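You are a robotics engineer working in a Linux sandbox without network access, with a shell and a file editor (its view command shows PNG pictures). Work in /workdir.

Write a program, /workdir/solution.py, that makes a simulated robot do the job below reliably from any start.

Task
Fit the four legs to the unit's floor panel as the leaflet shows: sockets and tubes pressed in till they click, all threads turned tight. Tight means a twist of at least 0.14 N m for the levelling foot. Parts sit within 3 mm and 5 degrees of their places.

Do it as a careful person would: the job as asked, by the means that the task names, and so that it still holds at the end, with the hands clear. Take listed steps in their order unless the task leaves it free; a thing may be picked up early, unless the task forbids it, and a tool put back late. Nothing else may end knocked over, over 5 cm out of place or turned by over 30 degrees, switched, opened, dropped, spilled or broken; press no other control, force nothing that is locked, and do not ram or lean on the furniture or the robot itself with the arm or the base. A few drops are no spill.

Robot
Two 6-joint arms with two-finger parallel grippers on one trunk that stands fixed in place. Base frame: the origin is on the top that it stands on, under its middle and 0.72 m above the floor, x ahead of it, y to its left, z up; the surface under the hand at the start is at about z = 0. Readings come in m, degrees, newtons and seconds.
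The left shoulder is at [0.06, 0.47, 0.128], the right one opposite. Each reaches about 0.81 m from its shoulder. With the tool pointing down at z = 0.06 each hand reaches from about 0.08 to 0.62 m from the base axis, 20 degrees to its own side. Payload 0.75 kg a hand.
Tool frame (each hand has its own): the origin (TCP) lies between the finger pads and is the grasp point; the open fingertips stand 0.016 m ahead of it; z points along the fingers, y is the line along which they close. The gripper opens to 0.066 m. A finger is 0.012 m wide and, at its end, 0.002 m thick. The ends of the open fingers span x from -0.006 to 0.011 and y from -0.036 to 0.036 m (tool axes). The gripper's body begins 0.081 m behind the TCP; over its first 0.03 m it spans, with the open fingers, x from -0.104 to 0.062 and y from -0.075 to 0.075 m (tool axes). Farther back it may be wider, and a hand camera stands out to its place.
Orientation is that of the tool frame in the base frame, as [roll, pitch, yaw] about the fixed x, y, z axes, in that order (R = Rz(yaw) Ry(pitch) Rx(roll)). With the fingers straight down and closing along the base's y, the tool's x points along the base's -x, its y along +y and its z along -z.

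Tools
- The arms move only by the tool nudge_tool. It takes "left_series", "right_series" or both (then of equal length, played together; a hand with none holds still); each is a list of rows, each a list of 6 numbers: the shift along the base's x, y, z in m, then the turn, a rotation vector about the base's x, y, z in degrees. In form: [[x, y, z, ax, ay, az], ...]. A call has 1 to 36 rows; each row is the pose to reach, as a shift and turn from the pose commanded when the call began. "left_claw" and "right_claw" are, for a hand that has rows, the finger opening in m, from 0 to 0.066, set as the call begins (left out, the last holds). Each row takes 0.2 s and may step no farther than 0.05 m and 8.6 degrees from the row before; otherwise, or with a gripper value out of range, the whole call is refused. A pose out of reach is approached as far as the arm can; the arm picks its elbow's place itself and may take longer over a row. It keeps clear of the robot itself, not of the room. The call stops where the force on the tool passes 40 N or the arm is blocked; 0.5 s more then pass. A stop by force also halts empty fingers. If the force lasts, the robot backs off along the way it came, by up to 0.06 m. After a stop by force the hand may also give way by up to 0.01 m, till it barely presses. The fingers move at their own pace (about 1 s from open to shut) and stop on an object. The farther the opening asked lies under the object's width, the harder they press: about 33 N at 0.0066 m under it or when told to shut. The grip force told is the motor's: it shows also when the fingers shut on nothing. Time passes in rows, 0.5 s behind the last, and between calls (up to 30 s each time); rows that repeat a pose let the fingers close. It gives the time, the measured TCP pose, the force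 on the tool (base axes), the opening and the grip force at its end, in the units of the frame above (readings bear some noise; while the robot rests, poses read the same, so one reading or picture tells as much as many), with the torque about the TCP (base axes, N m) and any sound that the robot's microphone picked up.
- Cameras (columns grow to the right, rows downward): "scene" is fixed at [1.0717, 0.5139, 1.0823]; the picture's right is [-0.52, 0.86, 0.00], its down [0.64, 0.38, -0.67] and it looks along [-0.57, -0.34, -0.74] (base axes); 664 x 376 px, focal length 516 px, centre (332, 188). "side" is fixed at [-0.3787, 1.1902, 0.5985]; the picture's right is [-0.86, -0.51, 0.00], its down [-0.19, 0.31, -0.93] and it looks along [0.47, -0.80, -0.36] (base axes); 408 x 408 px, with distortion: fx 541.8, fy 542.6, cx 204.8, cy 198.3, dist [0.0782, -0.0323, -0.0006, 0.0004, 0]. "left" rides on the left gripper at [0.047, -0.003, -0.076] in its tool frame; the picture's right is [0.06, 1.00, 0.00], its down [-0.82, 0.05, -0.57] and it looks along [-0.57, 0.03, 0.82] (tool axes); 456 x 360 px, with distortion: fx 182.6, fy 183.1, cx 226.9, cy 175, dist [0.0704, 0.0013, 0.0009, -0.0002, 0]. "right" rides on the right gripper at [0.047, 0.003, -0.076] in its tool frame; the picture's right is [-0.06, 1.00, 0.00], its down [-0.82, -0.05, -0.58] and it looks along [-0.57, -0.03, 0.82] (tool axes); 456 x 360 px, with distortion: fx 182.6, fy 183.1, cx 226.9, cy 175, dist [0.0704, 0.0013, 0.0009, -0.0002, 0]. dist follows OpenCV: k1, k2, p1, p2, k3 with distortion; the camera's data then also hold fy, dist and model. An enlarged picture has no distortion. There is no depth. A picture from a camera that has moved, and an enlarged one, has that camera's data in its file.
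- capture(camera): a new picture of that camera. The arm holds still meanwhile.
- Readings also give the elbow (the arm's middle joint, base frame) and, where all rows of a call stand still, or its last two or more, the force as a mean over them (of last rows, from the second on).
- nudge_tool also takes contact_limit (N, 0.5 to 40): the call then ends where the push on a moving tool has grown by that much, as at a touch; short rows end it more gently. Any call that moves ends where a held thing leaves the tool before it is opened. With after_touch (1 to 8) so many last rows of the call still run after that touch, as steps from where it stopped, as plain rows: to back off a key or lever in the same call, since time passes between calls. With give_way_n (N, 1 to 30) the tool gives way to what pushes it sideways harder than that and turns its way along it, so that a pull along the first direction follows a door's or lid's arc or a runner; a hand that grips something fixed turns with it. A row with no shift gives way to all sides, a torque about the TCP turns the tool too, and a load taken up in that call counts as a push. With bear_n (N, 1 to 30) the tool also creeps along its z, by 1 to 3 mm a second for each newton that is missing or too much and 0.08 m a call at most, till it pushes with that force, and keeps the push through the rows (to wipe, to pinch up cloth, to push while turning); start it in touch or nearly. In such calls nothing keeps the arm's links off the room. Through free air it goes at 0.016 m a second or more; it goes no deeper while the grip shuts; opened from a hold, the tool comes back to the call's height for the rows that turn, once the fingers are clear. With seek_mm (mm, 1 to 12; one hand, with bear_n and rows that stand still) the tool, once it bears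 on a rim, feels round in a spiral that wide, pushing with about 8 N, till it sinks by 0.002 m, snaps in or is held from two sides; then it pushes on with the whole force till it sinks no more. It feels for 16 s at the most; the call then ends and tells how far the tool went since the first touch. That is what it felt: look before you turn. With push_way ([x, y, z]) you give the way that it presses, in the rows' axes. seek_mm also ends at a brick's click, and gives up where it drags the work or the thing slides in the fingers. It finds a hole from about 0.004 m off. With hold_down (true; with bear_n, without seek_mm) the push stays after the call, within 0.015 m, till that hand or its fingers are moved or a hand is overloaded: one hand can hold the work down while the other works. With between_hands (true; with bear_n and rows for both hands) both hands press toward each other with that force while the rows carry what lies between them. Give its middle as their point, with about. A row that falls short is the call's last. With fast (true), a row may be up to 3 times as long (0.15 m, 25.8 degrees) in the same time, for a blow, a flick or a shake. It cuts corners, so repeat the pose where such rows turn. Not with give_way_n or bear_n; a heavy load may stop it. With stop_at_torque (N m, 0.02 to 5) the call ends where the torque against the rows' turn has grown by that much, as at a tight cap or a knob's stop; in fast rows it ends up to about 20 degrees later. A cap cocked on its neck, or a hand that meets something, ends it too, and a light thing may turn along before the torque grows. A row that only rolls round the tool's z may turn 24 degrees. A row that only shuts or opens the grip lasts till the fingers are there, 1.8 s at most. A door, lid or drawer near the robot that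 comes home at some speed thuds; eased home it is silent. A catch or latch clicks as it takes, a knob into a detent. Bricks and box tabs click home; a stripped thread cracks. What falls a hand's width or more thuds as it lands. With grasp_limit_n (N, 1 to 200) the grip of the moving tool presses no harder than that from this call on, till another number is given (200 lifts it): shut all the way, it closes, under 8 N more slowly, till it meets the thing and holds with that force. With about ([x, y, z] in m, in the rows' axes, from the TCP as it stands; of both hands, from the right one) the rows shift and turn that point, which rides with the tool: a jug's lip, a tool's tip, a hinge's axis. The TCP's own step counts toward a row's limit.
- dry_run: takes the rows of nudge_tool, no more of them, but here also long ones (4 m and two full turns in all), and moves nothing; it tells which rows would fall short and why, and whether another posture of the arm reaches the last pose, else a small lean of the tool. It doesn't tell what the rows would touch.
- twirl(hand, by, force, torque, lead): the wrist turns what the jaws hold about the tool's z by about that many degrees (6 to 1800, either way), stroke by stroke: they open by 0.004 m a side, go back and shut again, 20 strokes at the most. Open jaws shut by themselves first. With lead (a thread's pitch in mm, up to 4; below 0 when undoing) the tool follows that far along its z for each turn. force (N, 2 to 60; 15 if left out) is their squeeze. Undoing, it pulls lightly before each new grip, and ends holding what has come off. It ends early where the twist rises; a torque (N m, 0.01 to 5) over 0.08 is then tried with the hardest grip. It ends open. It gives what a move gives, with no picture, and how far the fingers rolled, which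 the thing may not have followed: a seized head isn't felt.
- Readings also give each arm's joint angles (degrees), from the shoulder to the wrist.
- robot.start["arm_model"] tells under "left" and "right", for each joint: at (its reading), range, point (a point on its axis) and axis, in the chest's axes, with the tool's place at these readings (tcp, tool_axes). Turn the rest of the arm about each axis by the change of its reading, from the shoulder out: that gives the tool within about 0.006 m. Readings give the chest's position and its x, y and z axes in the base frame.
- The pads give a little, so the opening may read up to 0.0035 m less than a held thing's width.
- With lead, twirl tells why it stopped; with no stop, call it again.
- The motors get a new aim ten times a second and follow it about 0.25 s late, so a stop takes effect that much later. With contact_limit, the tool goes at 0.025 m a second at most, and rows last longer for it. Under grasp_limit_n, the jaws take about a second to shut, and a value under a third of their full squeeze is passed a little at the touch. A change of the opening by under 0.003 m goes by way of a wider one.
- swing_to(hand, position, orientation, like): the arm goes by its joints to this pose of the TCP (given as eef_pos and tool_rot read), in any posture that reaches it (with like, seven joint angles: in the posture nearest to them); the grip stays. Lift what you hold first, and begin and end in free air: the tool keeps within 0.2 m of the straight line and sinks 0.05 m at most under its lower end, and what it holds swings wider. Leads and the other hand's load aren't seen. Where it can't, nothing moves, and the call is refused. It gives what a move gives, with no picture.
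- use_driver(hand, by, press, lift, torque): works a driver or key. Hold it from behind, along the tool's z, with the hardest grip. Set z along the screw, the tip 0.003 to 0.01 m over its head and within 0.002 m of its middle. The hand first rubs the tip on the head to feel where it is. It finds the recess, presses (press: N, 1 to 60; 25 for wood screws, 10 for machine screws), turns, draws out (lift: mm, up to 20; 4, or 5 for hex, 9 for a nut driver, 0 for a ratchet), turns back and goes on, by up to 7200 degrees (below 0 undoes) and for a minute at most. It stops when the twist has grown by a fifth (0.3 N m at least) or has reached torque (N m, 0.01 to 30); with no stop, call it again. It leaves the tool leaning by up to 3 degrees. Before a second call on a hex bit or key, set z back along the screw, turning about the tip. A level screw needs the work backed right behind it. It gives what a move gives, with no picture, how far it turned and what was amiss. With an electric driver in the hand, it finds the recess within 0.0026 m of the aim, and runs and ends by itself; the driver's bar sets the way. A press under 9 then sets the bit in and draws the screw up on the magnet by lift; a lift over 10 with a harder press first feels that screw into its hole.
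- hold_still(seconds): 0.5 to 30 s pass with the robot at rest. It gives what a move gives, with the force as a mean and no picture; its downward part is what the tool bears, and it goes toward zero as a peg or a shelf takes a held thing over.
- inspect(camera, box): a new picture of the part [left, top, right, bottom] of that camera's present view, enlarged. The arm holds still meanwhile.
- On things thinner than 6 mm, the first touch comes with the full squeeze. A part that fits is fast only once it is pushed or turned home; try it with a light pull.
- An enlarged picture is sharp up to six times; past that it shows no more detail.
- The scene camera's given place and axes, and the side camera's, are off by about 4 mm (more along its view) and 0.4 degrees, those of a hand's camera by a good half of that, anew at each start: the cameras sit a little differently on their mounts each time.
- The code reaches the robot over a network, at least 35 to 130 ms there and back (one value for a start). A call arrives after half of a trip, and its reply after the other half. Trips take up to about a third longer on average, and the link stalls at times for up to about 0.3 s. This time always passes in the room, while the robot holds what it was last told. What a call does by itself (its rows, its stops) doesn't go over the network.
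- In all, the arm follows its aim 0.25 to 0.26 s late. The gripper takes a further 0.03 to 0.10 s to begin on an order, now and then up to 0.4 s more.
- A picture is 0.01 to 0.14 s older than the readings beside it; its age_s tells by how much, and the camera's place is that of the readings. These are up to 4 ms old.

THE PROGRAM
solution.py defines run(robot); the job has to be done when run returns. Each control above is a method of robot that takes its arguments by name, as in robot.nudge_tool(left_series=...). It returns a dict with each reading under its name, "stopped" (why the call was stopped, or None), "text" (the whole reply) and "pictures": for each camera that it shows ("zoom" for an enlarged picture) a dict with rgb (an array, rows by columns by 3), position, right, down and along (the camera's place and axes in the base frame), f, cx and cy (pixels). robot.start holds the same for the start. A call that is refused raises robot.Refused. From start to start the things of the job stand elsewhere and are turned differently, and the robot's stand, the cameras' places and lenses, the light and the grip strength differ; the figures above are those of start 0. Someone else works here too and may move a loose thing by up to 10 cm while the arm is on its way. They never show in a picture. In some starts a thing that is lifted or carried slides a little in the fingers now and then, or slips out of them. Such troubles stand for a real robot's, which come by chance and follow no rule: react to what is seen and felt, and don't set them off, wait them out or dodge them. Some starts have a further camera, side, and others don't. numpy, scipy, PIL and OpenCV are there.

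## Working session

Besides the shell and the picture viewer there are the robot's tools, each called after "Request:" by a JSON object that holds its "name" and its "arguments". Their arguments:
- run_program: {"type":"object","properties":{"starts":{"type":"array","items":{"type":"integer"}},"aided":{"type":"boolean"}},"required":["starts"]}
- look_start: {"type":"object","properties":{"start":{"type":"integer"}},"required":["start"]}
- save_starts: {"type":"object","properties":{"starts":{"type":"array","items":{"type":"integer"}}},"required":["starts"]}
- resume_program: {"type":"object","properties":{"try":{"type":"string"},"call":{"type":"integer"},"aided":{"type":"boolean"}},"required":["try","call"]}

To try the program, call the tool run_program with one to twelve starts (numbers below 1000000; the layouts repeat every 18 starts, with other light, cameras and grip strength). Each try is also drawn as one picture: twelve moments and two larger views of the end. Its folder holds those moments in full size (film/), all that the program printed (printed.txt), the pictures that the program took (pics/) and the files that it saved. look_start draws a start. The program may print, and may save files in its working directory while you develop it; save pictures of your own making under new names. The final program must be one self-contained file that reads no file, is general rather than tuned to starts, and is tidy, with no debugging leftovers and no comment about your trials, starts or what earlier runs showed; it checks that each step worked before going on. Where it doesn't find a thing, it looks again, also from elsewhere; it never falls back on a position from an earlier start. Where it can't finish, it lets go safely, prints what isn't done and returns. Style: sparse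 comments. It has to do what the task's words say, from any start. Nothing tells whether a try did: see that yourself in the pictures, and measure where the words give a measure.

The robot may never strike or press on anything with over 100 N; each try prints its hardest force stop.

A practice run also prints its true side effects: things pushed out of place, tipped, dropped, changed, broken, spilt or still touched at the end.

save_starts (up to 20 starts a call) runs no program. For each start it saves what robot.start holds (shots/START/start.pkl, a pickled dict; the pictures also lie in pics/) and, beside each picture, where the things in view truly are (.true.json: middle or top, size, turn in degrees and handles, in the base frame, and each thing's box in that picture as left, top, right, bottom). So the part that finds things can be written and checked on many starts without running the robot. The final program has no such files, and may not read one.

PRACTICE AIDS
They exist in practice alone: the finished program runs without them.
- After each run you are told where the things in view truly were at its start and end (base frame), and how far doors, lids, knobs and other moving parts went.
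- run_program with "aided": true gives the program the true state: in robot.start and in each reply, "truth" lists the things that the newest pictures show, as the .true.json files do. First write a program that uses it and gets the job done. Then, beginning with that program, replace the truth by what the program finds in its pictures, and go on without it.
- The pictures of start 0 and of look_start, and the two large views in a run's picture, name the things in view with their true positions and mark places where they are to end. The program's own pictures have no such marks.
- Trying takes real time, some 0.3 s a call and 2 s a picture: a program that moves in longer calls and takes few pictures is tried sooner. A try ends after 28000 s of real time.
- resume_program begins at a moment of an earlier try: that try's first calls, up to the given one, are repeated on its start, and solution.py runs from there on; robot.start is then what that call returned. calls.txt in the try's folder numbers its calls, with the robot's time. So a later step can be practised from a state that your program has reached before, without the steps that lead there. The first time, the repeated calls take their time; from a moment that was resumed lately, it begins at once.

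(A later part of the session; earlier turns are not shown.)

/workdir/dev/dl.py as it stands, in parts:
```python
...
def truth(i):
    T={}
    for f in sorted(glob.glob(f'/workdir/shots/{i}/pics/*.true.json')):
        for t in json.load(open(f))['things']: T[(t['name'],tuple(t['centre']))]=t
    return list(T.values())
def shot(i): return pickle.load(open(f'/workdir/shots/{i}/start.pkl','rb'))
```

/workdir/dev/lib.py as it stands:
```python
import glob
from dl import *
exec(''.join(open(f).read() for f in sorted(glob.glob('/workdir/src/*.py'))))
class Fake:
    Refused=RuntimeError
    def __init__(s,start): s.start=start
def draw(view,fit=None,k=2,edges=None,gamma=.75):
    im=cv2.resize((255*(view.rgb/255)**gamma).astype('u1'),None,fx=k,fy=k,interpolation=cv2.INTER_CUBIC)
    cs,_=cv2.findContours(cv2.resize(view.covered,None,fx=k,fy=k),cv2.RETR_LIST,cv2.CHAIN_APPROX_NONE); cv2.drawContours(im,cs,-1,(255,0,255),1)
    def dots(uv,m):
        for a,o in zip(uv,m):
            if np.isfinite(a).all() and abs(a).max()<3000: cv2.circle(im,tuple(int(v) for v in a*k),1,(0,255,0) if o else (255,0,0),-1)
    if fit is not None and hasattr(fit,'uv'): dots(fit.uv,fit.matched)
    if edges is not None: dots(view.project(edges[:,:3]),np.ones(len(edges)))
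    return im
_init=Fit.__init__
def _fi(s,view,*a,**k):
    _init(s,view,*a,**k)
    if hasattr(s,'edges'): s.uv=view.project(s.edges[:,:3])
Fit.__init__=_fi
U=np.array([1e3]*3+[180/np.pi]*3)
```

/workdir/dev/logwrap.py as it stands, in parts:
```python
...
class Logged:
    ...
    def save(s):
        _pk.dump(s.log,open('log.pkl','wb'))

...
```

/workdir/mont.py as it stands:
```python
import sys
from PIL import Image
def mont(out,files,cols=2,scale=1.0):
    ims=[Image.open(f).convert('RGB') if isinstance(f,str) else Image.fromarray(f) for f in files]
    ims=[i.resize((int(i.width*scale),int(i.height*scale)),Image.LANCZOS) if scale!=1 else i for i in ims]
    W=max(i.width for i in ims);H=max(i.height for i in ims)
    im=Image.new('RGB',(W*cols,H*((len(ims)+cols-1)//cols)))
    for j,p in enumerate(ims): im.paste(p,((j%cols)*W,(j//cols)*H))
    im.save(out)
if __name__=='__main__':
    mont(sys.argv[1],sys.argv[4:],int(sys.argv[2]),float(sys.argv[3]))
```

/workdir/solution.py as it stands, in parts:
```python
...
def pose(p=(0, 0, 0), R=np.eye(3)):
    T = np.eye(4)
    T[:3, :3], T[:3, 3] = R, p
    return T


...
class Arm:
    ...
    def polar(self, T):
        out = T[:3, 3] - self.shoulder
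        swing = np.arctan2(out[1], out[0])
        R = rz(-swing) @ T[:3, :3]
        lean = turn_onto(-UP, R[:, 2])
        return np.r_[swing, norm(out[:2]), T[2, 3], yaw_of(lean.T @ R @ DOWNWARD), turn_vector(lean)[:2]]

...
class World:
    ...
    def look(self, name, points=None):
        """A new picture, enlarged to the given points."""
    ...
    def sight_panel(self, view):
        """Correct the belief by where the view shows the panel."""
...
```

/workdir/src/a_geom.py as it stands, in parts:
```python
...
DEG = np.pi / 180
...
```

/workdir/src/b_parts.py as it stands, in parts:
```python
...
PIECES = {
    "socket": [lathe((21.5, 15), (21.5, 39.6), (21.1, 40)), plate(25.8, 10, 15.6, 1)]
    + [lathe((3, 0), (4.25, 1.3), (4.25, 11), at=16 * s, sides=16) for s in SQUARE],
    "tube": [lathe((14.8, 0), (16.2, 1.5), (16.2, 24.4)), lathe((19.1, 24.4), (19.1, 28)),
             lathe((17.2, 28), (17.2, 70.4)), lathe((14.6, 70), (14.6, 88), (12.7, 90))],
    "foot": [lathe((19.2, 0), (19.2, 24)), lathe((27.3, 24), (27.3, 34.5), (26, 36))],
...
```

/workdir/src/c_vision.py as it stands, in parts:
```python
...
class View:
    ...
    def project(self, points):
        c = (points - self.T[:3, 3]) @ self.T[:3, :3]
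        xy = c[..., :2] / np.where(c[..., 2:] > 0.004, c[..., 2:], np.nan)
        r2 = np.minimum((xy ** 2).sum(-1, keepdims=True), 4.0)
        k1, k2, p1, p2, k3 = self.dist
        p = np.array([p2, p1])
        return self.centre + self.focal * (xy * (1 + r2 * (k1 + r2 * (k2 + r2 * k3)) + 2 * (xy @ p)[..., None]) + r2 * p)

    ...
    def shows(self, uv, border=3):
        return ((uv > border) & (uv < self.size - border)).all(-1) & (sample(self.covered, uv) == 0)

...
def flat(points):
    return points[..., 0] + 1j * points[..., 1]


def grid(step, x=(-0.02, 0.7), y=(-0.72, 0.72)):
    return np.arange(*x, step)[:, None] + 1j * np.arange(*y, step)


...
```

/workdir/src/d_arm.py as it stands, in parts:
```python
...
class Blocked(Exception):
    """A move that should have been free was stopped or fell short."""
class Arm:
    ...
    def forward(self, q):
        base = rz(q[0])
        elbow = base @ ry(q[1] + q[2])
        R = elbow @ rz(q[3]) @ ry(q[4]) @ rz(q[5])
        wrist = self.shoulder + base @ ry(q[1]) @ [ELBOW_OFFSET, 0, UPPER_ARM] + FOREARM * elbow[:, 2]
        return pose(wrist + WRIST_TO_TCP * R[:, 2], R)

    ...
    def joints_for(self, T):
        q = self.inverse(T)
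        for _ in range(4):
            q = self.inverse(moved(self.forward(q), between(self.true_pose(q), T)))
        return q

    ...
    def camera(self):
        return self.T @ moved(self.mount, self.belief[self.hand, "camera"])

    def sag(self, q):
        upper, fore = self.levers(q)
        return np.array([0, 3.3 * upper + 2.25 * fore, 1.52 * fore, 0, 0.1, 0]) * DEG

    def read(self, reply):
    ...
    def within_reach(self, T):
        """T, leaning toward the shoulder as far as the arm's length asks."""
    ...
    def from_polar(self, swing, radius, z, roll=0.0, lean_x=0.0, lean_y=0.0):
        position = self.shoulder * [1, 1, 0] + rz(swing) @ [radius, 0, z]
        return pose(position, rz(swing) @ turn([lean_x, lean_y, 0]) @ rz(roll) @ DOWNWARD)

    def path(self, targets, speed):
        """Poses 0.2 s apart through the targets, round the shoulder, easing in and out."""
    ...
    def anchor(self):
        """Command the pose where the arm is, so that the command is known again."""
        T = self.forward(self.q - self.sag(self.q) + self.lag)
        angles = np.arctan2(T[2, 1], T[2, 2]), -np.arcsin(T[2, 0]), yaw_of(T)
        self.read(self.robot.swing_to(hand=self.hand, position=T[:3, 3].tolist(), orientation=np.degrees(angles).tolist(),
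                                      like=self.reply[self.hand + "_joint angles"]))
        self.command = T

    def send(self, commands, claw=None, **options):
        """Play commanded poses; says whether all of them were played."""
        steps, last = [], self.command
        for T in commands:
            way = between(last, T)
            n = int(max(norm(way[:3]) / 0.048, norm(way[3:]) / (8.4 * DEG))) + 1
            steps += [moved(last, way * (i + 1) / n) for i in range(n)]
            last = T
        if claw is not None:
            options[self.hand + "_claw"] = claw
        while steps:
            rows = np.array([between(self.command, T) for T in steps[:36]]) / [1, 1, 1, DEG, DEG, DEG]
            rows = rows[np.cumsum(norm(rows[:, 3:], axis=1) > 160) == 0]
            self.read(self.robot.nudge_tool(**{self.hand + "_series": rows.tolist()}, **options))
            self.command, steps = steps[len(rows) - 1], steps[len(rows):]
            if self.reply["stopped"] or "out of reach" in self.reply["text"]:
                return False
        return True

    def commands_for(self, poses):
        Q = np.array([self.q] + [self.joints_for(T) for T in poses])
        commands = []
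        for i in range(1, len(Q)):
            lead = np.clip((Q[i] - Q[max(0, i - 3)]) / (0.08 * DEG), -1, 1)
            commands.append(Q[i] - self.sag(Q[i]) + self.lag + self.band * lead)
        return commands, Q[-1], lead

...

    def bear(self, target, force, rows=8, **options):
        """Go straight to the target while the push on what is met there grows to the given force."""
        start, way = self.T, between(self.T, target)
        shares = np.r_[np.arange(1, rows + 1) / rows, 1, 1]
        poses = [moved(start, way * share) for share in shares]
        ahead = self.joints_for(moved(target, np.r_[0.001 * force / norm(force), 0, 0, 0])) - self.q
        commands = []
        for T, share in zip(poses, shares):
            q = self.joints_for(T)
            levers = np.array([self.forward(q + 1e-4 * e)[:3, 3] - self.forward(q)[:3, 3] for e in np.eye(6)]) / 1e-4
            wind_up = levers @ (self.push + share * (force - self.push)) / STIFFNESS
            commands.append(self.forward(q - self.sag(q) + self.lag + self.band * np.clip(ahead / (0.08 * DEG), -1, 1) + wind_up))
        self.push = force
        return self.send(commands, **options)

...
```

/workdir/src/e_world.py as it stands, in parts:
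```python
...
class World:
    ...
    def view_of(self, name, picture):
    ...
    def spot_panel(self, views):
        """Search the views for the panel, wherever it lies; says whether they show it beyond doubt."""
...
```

```bash
cd /workdir/dev; python3 lay.py; python3 ../mont.py /tmp/f2.png 1 0.8 /tmp/f.png
```

```text
0 corners 0.50/0.66 0.38/0.57 0.54/0.41 0.63/0.53 s .26/.74 .91/.39 .18/.89 .68/.27 | t .44/.87 .87/.48 .26/.98 .71/.37 | f .46/.96 .83/.35 .26/.68 .84/.22
1 corners 0.67/0.52 0.48/0.76 0.35/0.70 0.59/0.43 s .19/.75 .84/.32 .14/.89 .75/.20 | t .30/.98 .79/.41 .22/.80 .96/.45 | f .40/.85 .71/.36 .27/.85 .53/.43
2 corners 0.65/0.51 0.44/0.74 0.33/0.69 0.59/0.42 s .41/.98 .56/.39 .26/.80 .93/.58 | t .32/.85 .68/.36 .21/.76 .72/.25 | f .31/.95 .44/.50 .20/.88 .85/.23
3 corners 0.70/0.46 0.48/0.69 0.38/0.63 0.63/0.37 s .24/.90 .92/.25 .26/.78 .81/.26 | t .35/.79 1.02/.46 .41/.84 .77/.18 | f .22/.75 .88/.41 .57/.92 .78/.40
4 corners 0.39/0.82 0.15/0.80 0.30/0.65 0.46/0.67 s .15/.98 .47/.47 .27/1.08 .62/.61 | t .22/.95 .57/.39 .39/1.14 .60/.52 | f .31/.95 .49/.52 .15/1.07 .66/.44
5 corners 0.53/0.68 0.38/0.58 0.53/0.42 0.65/0.55 s .29/.70 .86/.31 .50/.95 .90/.42 | t .35/1.02 .80/.18 .23/.97 .67/.40 | f .27/.86 .78/.48 .37/.84 .79/.27
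6 corners 0.46/0.69 0.34/0.61 0.50/0.45 0.59/0.56 s .42/.89 .65/.35 .15/.87 .90/.37 | t .24/.87 .73/.34 .33/.84 .68/.43 | f .23/.77 .81/.16 .48/1.02 .84/.44
7 corners 0.31/0.66 0.58/0.39 0.64/0.45 0.41/0.70 s .34/.89 .74/.48 .19/.77 .75/.29 | t .45/.83 .87/.55 .53/.69 .85/.38 | f .23/.84 .85/.23 .43/.95 .71/.25
8 corners 0.47/0.47 0.59/0.58 0.47/0.71 0.32/0.63 s .43/.86 .77/.27 .14/.82 .76/.40 | t .26/.76 .83/.17 .44/1.01 .85/.50 | f .35/.78 .65/.31 .26/.85 .64/.38
9 corners 0.48/0.49 0.54/0.67 0.41/0.78 0.32/0.63 s .23/.84 .66/.28 .17/.97 .88/.50 | t .16/.81 .70/.44 .12/1.03 .72/.53 | f .33/.88 .63/.39 .39/1.02 .61/.35
10 corners 0.69/0.51 0.48/0.73 0.37/0.66 0.63/0.41 s .51/.96 .86/.48 .23/.96 .46/.49 | t .33/.77 .84/.35 .24/.72 .97/.44 | f .14/.82 .78/.27 .31/.64 .86/.21
11 corners 0.70/0.50 0.47/0.71 0.38/0.63 0.65/0.38 s .28/.77 1.01/.49 .16/.84 .80/.15 | t .30/.66 .79/.44 .37/.87 .89/.45 | f .50/.87 .85/.27 .24/.87 .78/.36
12 corners 0.70/0.52 0.48/0.73 0.37/0.66 0.63/0.41 s .18/.77 .60/.34 .22/.94 .81/.21 | t .53/1.02 .91/.54 .31/1.00 .83/.32 | f .41/.89 .31/.64 .32/.83 .73/.34
13 corners 0.37/0.66 0.63/0.40 0.69/0.51 0.47/0.72 s .26/.85 .71/.27 .37/.57 .76/.38 | t .19/.79 .43/.52 .36/.81 .91/.51 | f .38/1.01 .86/.22 .15/.80 .87/.38
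14 corners 0.74/0.49 0.51/0.69 0.42/0.61 0.68/0.37 s .23/.74 .85/.36 .13/.83 .96/.39 | t .48/.81 .77/.24 .32/.72 .92/.17 | f .35/.81 .94/.49 .34/.94 .76/.18
15 corners 0.66/0.50 0.44/0.73 0.34/0.67 0.60/0.41 s .44/.98 .68/.31 .24/.90 .83/.19 | t .35/.84 .89/.50 .56/.69 .83/.40 | f .20/.74 .57/.37 .27/.80 .97/.56
16 corners 0.67/0.50 0.46/0.74 0.35/0.68 0.60/0.42 s .37/.90 .79/.46 .24/.72 .81/.34 | t .46/.98 .89/.53 .38/.81 .90/.40 | f .29/.99 .75/.23 .22/.84 .85/.18
17 corners 0.70/0.46 0.48/0.69 0.38/0.62 0.64/0.36 s .37/.83 .87/.27 .34/.94 .76/.22 | t .45/.95 .85/.44 .21/.91 .93/.37 | f .24/.73 .86/.18 .30/.77 .78/.30
```

View /tmp/f2.png

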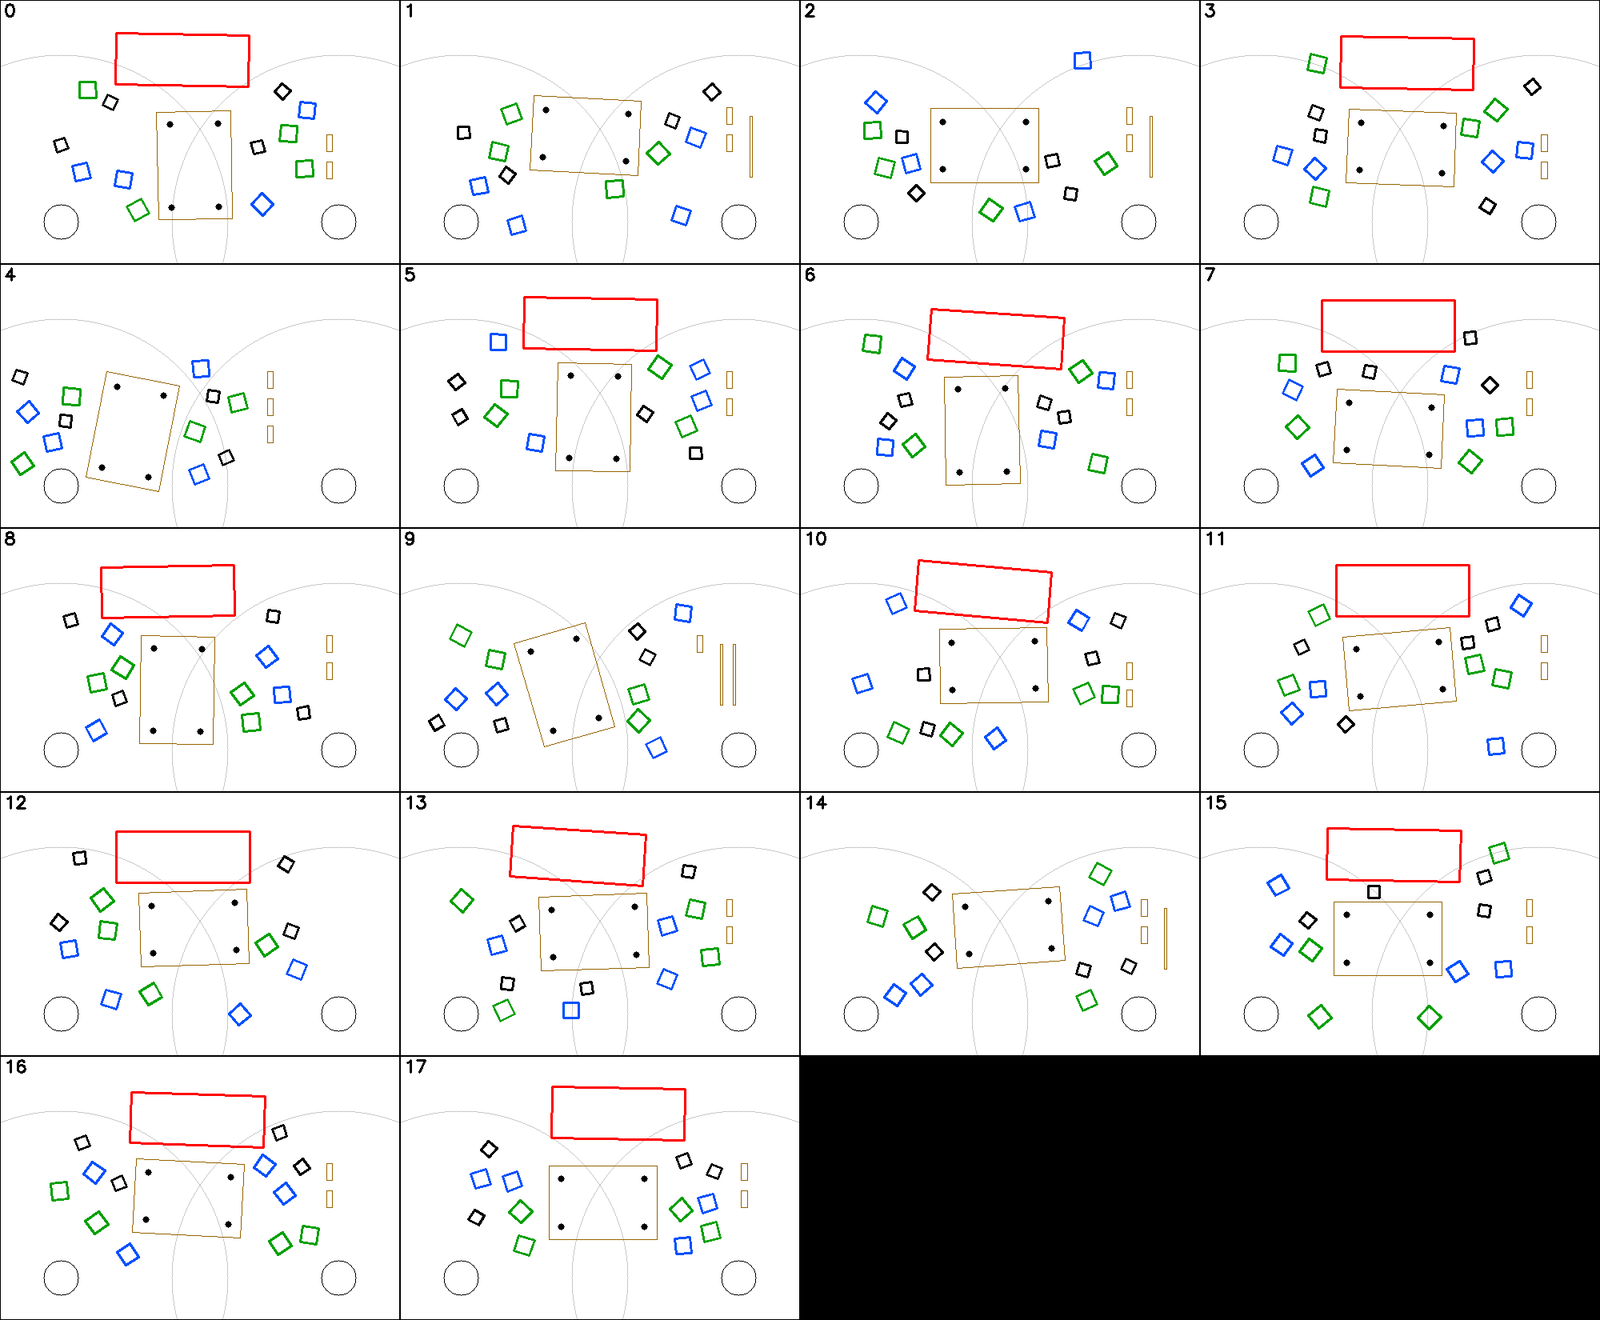

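```bash
cd /workdir; python3 mont.py /tmp/f.png 2 1.5 shots/17/pics/000_left.png shots/17/pics/000_right.png; cat runs/009_start17/printed.txt | tail -14
```

```text
     [([0.237, 0.133, 0.028], 177.0, 0), ([0.236, 0.132, 0.069], 174.0, 0), ([0.236, 0.132, 0.113], -4.0, 0)]
120 roll+shift 188.0 [ 4.4   3.47 28.18] [0.16 0.5 ] q5 53.9 cmd-q 60.05 [0.7 0.2 1.7] [-0.08 -0.01 -0.04] 0.0659 0.0 []
[ 1.26 -1.32  6.4 ] err [ 0.16  1.84 -0.  ] later [0.05 0.54 0.59] [ 0.1  -0.01 -0.02 -0.    0.41  0.06] [ 0.06  0.05 -0.17 -0.03  0.35  0.03]
[ 0.11 -1.34 -0.05] err [0.69 0.83 0.06] later [0.59 0.73 0.16] [-0.1  -0.04 -0.04  0.03 -0.06 -0.04] [ 0.05 -0.09  0.08  0.15 -0.02 -0.01]
[ 1.37  0.69 -1.22] err [ 0.33  1.02 -0.99] later [ 0.44  1.02 -0.69] [ 0.07 -0.04  0.27 -0.09  0.14  0.03] [ 0.09 -0.06  0.22  0.09 -0.08  0.04]
[-13.09  -7.25   1.1 ] err [ 1.26 -0.71  0.9 ] later [ 1.26 -0.41  0.6 ] [-0.1  -0.    0.21 -0.05 -0.08 -0.06] [ 0.12 -0.01 -0.1   0.05 -0.15  0.08]
[-4.75  0.08 -2.47] err [ 0.65 -0.09 -0.73] later [ 0.75  0.11 -0.53] [-0.08 -0.05  0.07 -0.    0.18 -0.06] [ 0.11  0.02  0.07  0.   -0.15  0.09]
[-1.85 -0.92  0.06] err [ 1.04 -0.08 -0.06] later [ 0.95  0.22 -0.26] [-0.14 -0.01 -0.04  0.   -0.21 -0.13] [ 0.15 -0.08  0.15 -0.01 -0.27  0.13]
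[ 3.17 10.21 -1.03] err [ 0.7   0.15 -1.36] later [ 0.8   0.15 -1.06] [ 0.14 -0.11  0.12 -0.02  0.18  0.15] [ 0.16  0.02  0.18 -0.08 -0.29  0.08]
[ 1.25 -1.15  1.58] err [-0.04  1.25 -0.37] later [-0.04  0.85  0.12] [-0.01 -0.04 -0.13  0.19  0.15  0.14] [ 0.04 -0.07  0.07  0.02  0.12  0.23]
[ 1.4  -0.71 -1.24] err [-0.61  0.11 -1.07] later [-0.41 -0.09 -0.57] [-0.1   0.13 -0.01 -0.01 -0.09  0.  ] [-0.07  0.08  0.01  0.02  0.03 -0.08]
[-8.8  -4.48  2.77] err [-0.11 -0.25  0.23] later [-0.01 -0.05  0.13] [-0.   -0.04  0.09  0.03  0.07  0.01] [ 0.03  0.02 -0.05 -0.06  0.05  0.02]
[-1.51 -0.26 -0.37] err [ 0.31  0.24 -0.61] later [ 0.41  0.24 -0.31] [ 0.02 -0.04  0.07  0.12  0.05  0.06] [-0.   -0.05  0.13  0.14 -0.16 -0.04]
[0.4  0.08 0.85] err [ 0.1   0.02 -0.95] later [ 0.1  -0.07 -0.65] [-0.06 -0.01 -0.21 -0.14 -0.27 -0.1 ] [-0.02 -0.05  0.19  0.06 -0.28 -0.05]
```

View /tmp/f.png

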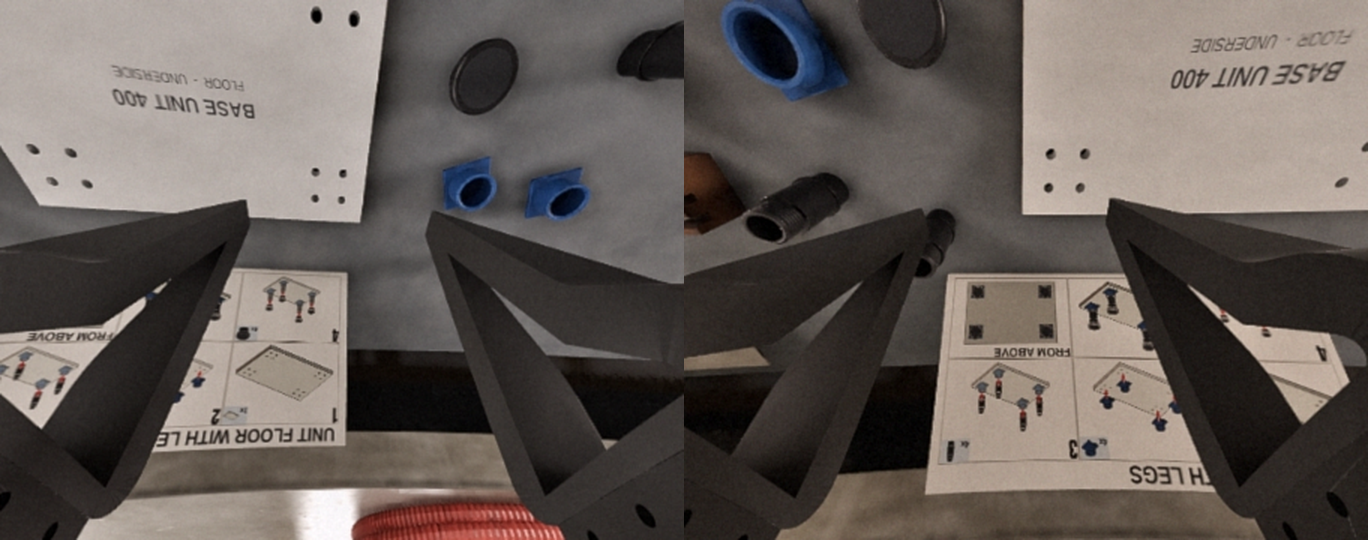

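```bash
cd /workdir; python3 - <<'E'
import re
s=open('src/d_arm.py').read()
old=s[s.index("    def commands_for(self, poses):"):s.index("    def bear(self")]
new='''    def resting(self, q):
        """The commanded joint angles at which the arm stays at q without straining against its friction."""
        return q - self.sag(q) + self.lag

    def move(self, *targets, speed=0.2, claw=None):
        if self.command is None:
            self.anchor()
        self.push = np.zeros(3)
        Q = np.array([self.q] + [self.joints_for(T) for T in self.path(targets, speed)])
        leads = [np.clip((Q[i] - Q[max(0, i - 3)]) / (0.08 * DEG), -1, 1) for i in range(1, len(Q))]
        commands = [self.resting(q) + self.band * lead for q, lead in zip(Q[1:], leads)]
        commands += [commands[-1], commands[-1], self.resting(Q[-1])]
        if not self.send([self.forward(q) for q in commands], claw):
            raise Blocked(self.reply["stopped"] or "out of reach")
        short = np.clip(Q[-1] - self.q, -0.3 * DEG, 0.3 * DEG) * (np.abs(Q[-1] - Q[max(0, len(Q) - 5)]) > DEG)
        self.lag += 0.2 * short
        self.band = np.maximum(self.band + 0.1 * short * leads[-1], 0)

'''
s=s.replace(old,new)
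s=s.replace("T = self.forward(self.q - self.sag(self.q) + self.lag)","T = self.forward(self.resting(self.q))")
s=s.replace("self.forward(q - self.sag(q) + self.lag + self.band","self.forward(self.resting(q) + self.band")
s=s.replace('''            if self.reply["stopped"] or "out of reach" in self.reply["text"]:
                return False
''','''            if self.reply["stopped"] or "out of reach" in self.reply["text"]:
                self.command = None
                return False
''')
open('src/d_arm.py','w').write(s)
E
cat > dev/cover.py <<'E'
from lib import *
W=World(Fake(shot(0)))
G=grid(.01); cnt=np.zeros(G.shape+(2,))
STOPS=[(25,.2,-15),(-20,.2,-15),(-65,.2,-15),(-85,.3,0),(-50,.4,0),(-20,.4,0),(10,.4,0)]
for h,sg in(('left',1),('right',-1)):
    a=W.arms[h]
    for sw,r,lean in STOPS:
        T=a.from_polar(sg*sw*DEG,r,.25,0,0,-lean*DEG); a.q=a.joints_for(T); print(a.q/DEG,a.camera()[:3,3],T[:3,2])
        v=W.view_of(h,W.lenses[h])
        for k,kind in enumerate(('tube','foot')):
            pts=np.vstack(PIECES[kind])[::6]
            X=np.dstack([G.real,G.imag,0*G.real])[:,:,None]+pts
            d=np.abs(G-flat(v.T[:3,3]))
            cnt[...,k]+=(v.shows(v.project(X)).mean(2)>.9)&(d<.33)
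ims=[]
for k in range(2):
    im=cv2.applyColorMap((np.minimum(cnt[::-1,::-1,k],5)*50).astype('u1'),cv2.COLORMAP_JET)[...,::-1].copy(); im=cv2.resize(im,None,fx=5,fy=5,interpolation=0)
    for i in range(18):
        for t in truth(i):
            if 'le' == t['name'][:2] and t['name']!='leaflet': cv2.circle(im,(int((.72-t['centre'][1])*500),int((.7-t['centre'][0])*500)),2,(0,0,0),-1)
    ims.append(im)
mont('/tmp/f.png',ims,2)
E
cd dev; python3 cover.py | head -7
```

```text
[ 25.    -20.248 107.761   0.    107.486  -0.   ] [0.218 0.54  0.335] [-0.235 -0.109 -0.966]
[-20.    -20.248 107.761  -0.    107.486  -0.   ] [0.221 0.408 0.335] [-0.243  0.089 -0.966]
[-65.    -20.248 107.761  -0.    107.486   0.   ] [0.131 0.313 0.335] [-0.109  0.235 -0.966]
[-85.    -11.147  98.081  -0.     93.066   0.   ] [0.079 0.219 0.325] [ 0.  0. -1.]
[-50.      8.229  75.357   0.     96.414  -0.   ] [0.284 0.199 0.325] [ 0.  0. -1.]
[-20.      8.229  75.357   0.     96.414   0.   ] [0.389 0.347 0.325] [ 0.  0. -1.]
[10.     8.229 75.357 -0.    96.414 -0.   ] [0.407 0.528 0.325] [ 0.  0. -1.]
```

View /tmp/f.png

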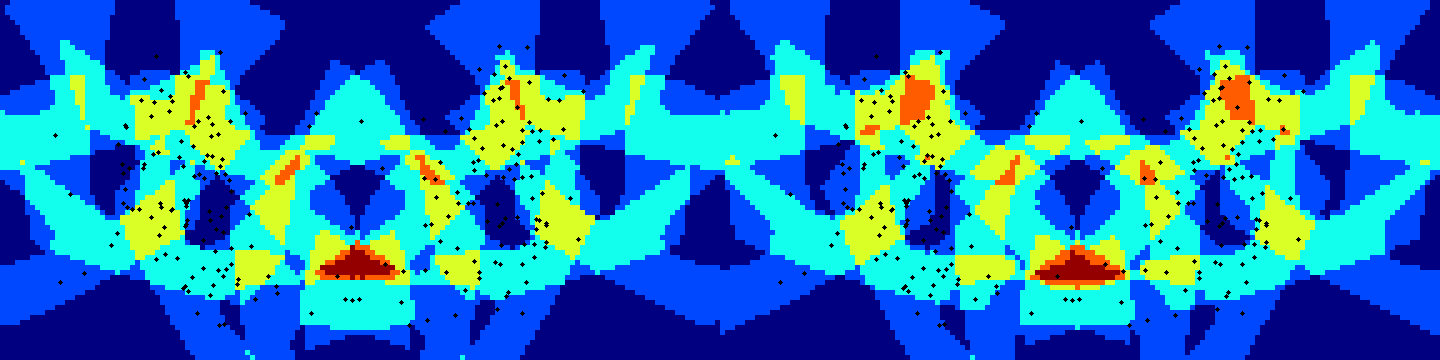

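```bash
cd /workdir/dev; cat > cover.py <<'E'
from lib import *
W=World(Fake(shot(0)))
G=grid(.015); a=W.arms['left']
rel=G-(.06+.47j); want=(np.abs(rel)>.11)&(np.abs(rel)<.61)&(G.real>.02)&(G.real<.63)&(G.imag<.66)&(G.imag>-.01)
def cov(sw,r,roll,lean,z=.27):
    T=a.within_reach(a.from_polar(sw*DEG,r,z,roll*DEG,0,lean*DEG)); a.q=a.joints_for(T)
    v=W.view_of('left',W.lenses['left']); out=1
    for kind in('tube','foot'):
        X=np.dstack([G.real,G.imag,0*G.real])[:,:,None]+np.vstack(PIECES[kind])[::11]
        out=out&(v.shows(v.project(X)).mean(2)>.9)&(np.abs(G-flat(v.T[:3,3]))<.3)
    return out
sets={'A':[(30,.17,0,10),(-20,.17,0,10),(-70,.17,0,10),(-75,.3,0,0),(-35,.3,0,0),(5,.3,0,0),(0,.45,0,0),(-35,.45,0,0),(-70,.45,0,0)],
'B':[(s,.33,-90,0) for s in(50,25,0,-25,-50,-75)],
'C':[(s,.27,-90,0) for s in(55,20,-15,-50,-80)]+[(s,.43,0,0) for s in(-60,-30,0)],
'D':[(s,.3,-90,0) for s in(50,25,0,-25,-50,-75)]+[(s,.43,0,0) for s in(-45,-15)]}
ims=[]
for k,S in sets.items():
    c=sum(cov(*s) for s in S); print(k,[(c[want]>=n).mean().round(3) for n in(1,2,3)])
    im=cv2.applyColorMap((np.minimum(c[::-1,::-1],5)*50).astype('u1'),cv2.COLORMAP_JET)[...,::-1].copy(); im[~want[::-1,::-1]]//=2; im=cv2.resize(im,None,fx=7.5,fy=7.5,interpolation=0)
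    for i in range(18):
        for t in truth(i):
            if 'le' == t['name'][:2] and t['name']!='leaflet': cv2.circle(im,(int((.72-abs(t['centre'][1]))*500),int((.7-t['centre'][0])*500)),2,(0,0,0),-1)
    ims.append(im[:,:450])
mont('/tmp/f.png',ims,2)
E
python3 cover.py
```

```text
A [np.float64(0.897), np.float64(0.631), np.float64(0.22)]
B [np.float64(0.759), np.float64(0.342), np.float64(0.019)]
C [np.float64(0.856), np.float64(0.467), np.float64(0.096)]
D [np.float64(0.894), np.float64(0.506), np.float64(0.116)]
```

View /tmp/f.png

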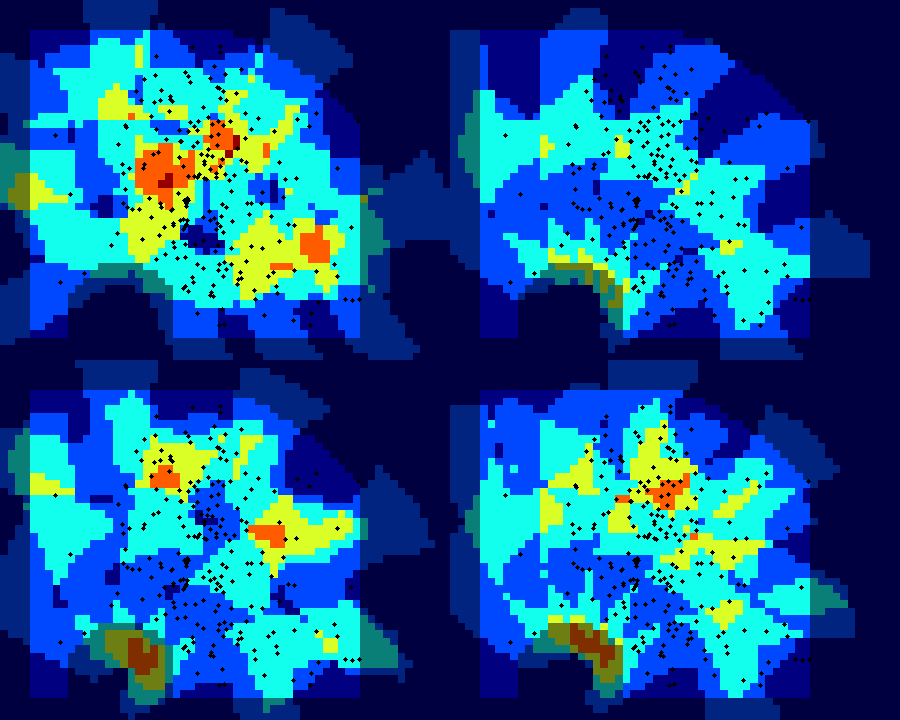

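```bash
cd /workdir/dev; python3 - <<'E'
s=open('cover.py').read()
s=s[:s.index("sets=")]+'''
cands=[(s,r,0,l) for s in range(-90,50,10) for r in(.15,.2,.25,.3,.35,.4,.45,.5) for l in(0,10) if not(l and r>.2)]
C=np.array([cov(*c,z=.28) for c in cands]); Cw=C[:,want].astype(int)
val=lambda c:(np.minimum(c,1)*4+np.minimum(c,2)).sum(-1)
sets={}
for N in(8,10):
    best=None
    for seed in range(10):
        S=list(np.random.default_rng(seed).integers(len(cands),size=N))
        for it in range(5):
            for k in range(N):
                rest=Cw[S].sum(0)-Cw[S[k]]; S[k]=val(rest+Cw).argmax()
        v=val(Cw[S].sum(0))
        if best is None or v>best[0]: best=v,S
    sets[N]=sorted([cands[i] for i in best[1]],key=lambda c:(c[1],c[0])); print(sets[N])
sets['E']=[(30,.15,0,10),(-30,.15,0,10),(-80,.15,0,10),(-80,.3,0,0),(-45,.25,0,0),(10,.25,0,0),(10,.45,0,0),(-20,.4,0,0),(-45,.47,0,0),(-75,.43,0,0)]
ims=[]
for k,S in sets.items():
    c=sum(cov(*s,z=.28) for s in S); print(k,[(c[want]>=n).mean().round(3) for n in(1,2,3)])
    im=cv2.applyColorMap((np.minimum(c[::-1,::-1],5)*50).astype('u1'),cv2.COLORMAP_JET)[...,::-1].copy(); im[~want[::-1,::-1]]//=2; im=cv2.resize(im,None,fx=7.5,fy=7.5,interpolation=0)
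    for i in range(18):
        for t in truth(i):
            if 'le' == t['name'][:2] and t['name']!='leaflet': cv2.circle(im,(int((.72-abs(t['centre'][1]))*500),int((.7-t['centre'][0])*500)),2,(0,0,0),-1)
    ims.append(im[:,:450])
mont('/tmp/f.png',ims,3)
'''
open('cover.py','w').write(s)
E
python3 cover.py
```

```text
[(30, 0.15, 0, 10), (-70, 0.2, 0, 10), (-40, 0.2, 0, 10), (0, 0.2, 0, 10), (-60, 0.35, 0, 0), (-10, 0.4, 0, 0), (-50, 0.45, 0, 0), (-10, 0.5, 0, 0)]
[(-10, 0.15, 0, 10), (30, 0.15, 0, 10), (-90, 0.2, 0, 10), (10, 0.25, 0, 0), (-70, 0.3, 0, 0), (-60, 0.35, 0, 0), (-50, 0.4, 0, 0), (-10, 0.4, 0, 0), (-40, 0.5, 0, 0), (-10, 0.5, 0, 0)]
8 [np.float64(0.975), np.float64(0.614), np.float64(0.154)]
10 [np.float64(0.996), np.float64(0.777), np.float64(0.212)]
E [np.float64(0.925), np.float64(0.666), np.float64(0.331)]
```

View /tmp/f.png

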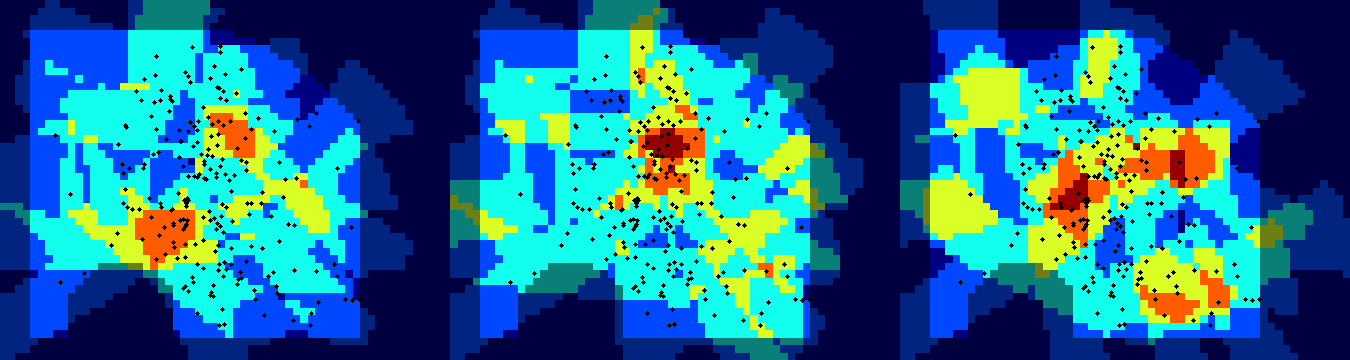

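```bash
cd /workdir; cat > dev/e7.py <<'E'
SURVEY = [(-70, 0.3, 0), (-60, 0.35, 0), (-50, 0.4, 0), (-40, 0.5, 0), (-10, 0.5, 0), (-10, 0.4, 0), (10, 0.25, 0),
          (30, 0.15, 10), (-10, 0.15, 10), (-90, 0.2, 10)]
def main(robot):
    W=World(robot)
    print(W.spot_panel([W.view_of(c,p) for c,p in robot.start['pictures'].items()]),W.belief['panel'])
    for a in W.arms.values(): a.move(a.from_polar(0,.22,.26))
    for a in W.arms.values():
        sg=np.sign(a.shoulder[1])
        sw,r=a.polar(W.panel)[:2]
        for roll,z in((0,.2),(65,.17),(-65,.17)):
            a.move(a.from_polar(sw,min(r,.5),z,roll*DEG)@pose([.03,0,0])); f=W.sight_panel(W.look(a.hand)); print(a.hand,f.good,f.found,'%.2f %.1f'%(f.support,f.surprise),end=' | ')
        for sw,r,lean in SURVEY:
            a.move(a.from_polar(sg*sw*DEG,r,.28,0,0,lean*DEG)); f=W.sight_panel(W.look(a.hand)); print(int(f.good),end='')
        a.move(a.from_polar(0,.22,.26)); print()
    for c in W.fixed: W.look(c)
def run(robot):
    robot=Logged(robot)
    try: main(robot)
    finally: robot.save()
E
cat src/*.py dev/logwrap.py dev/e7.py > solution.py
```

```text
(no output)
```

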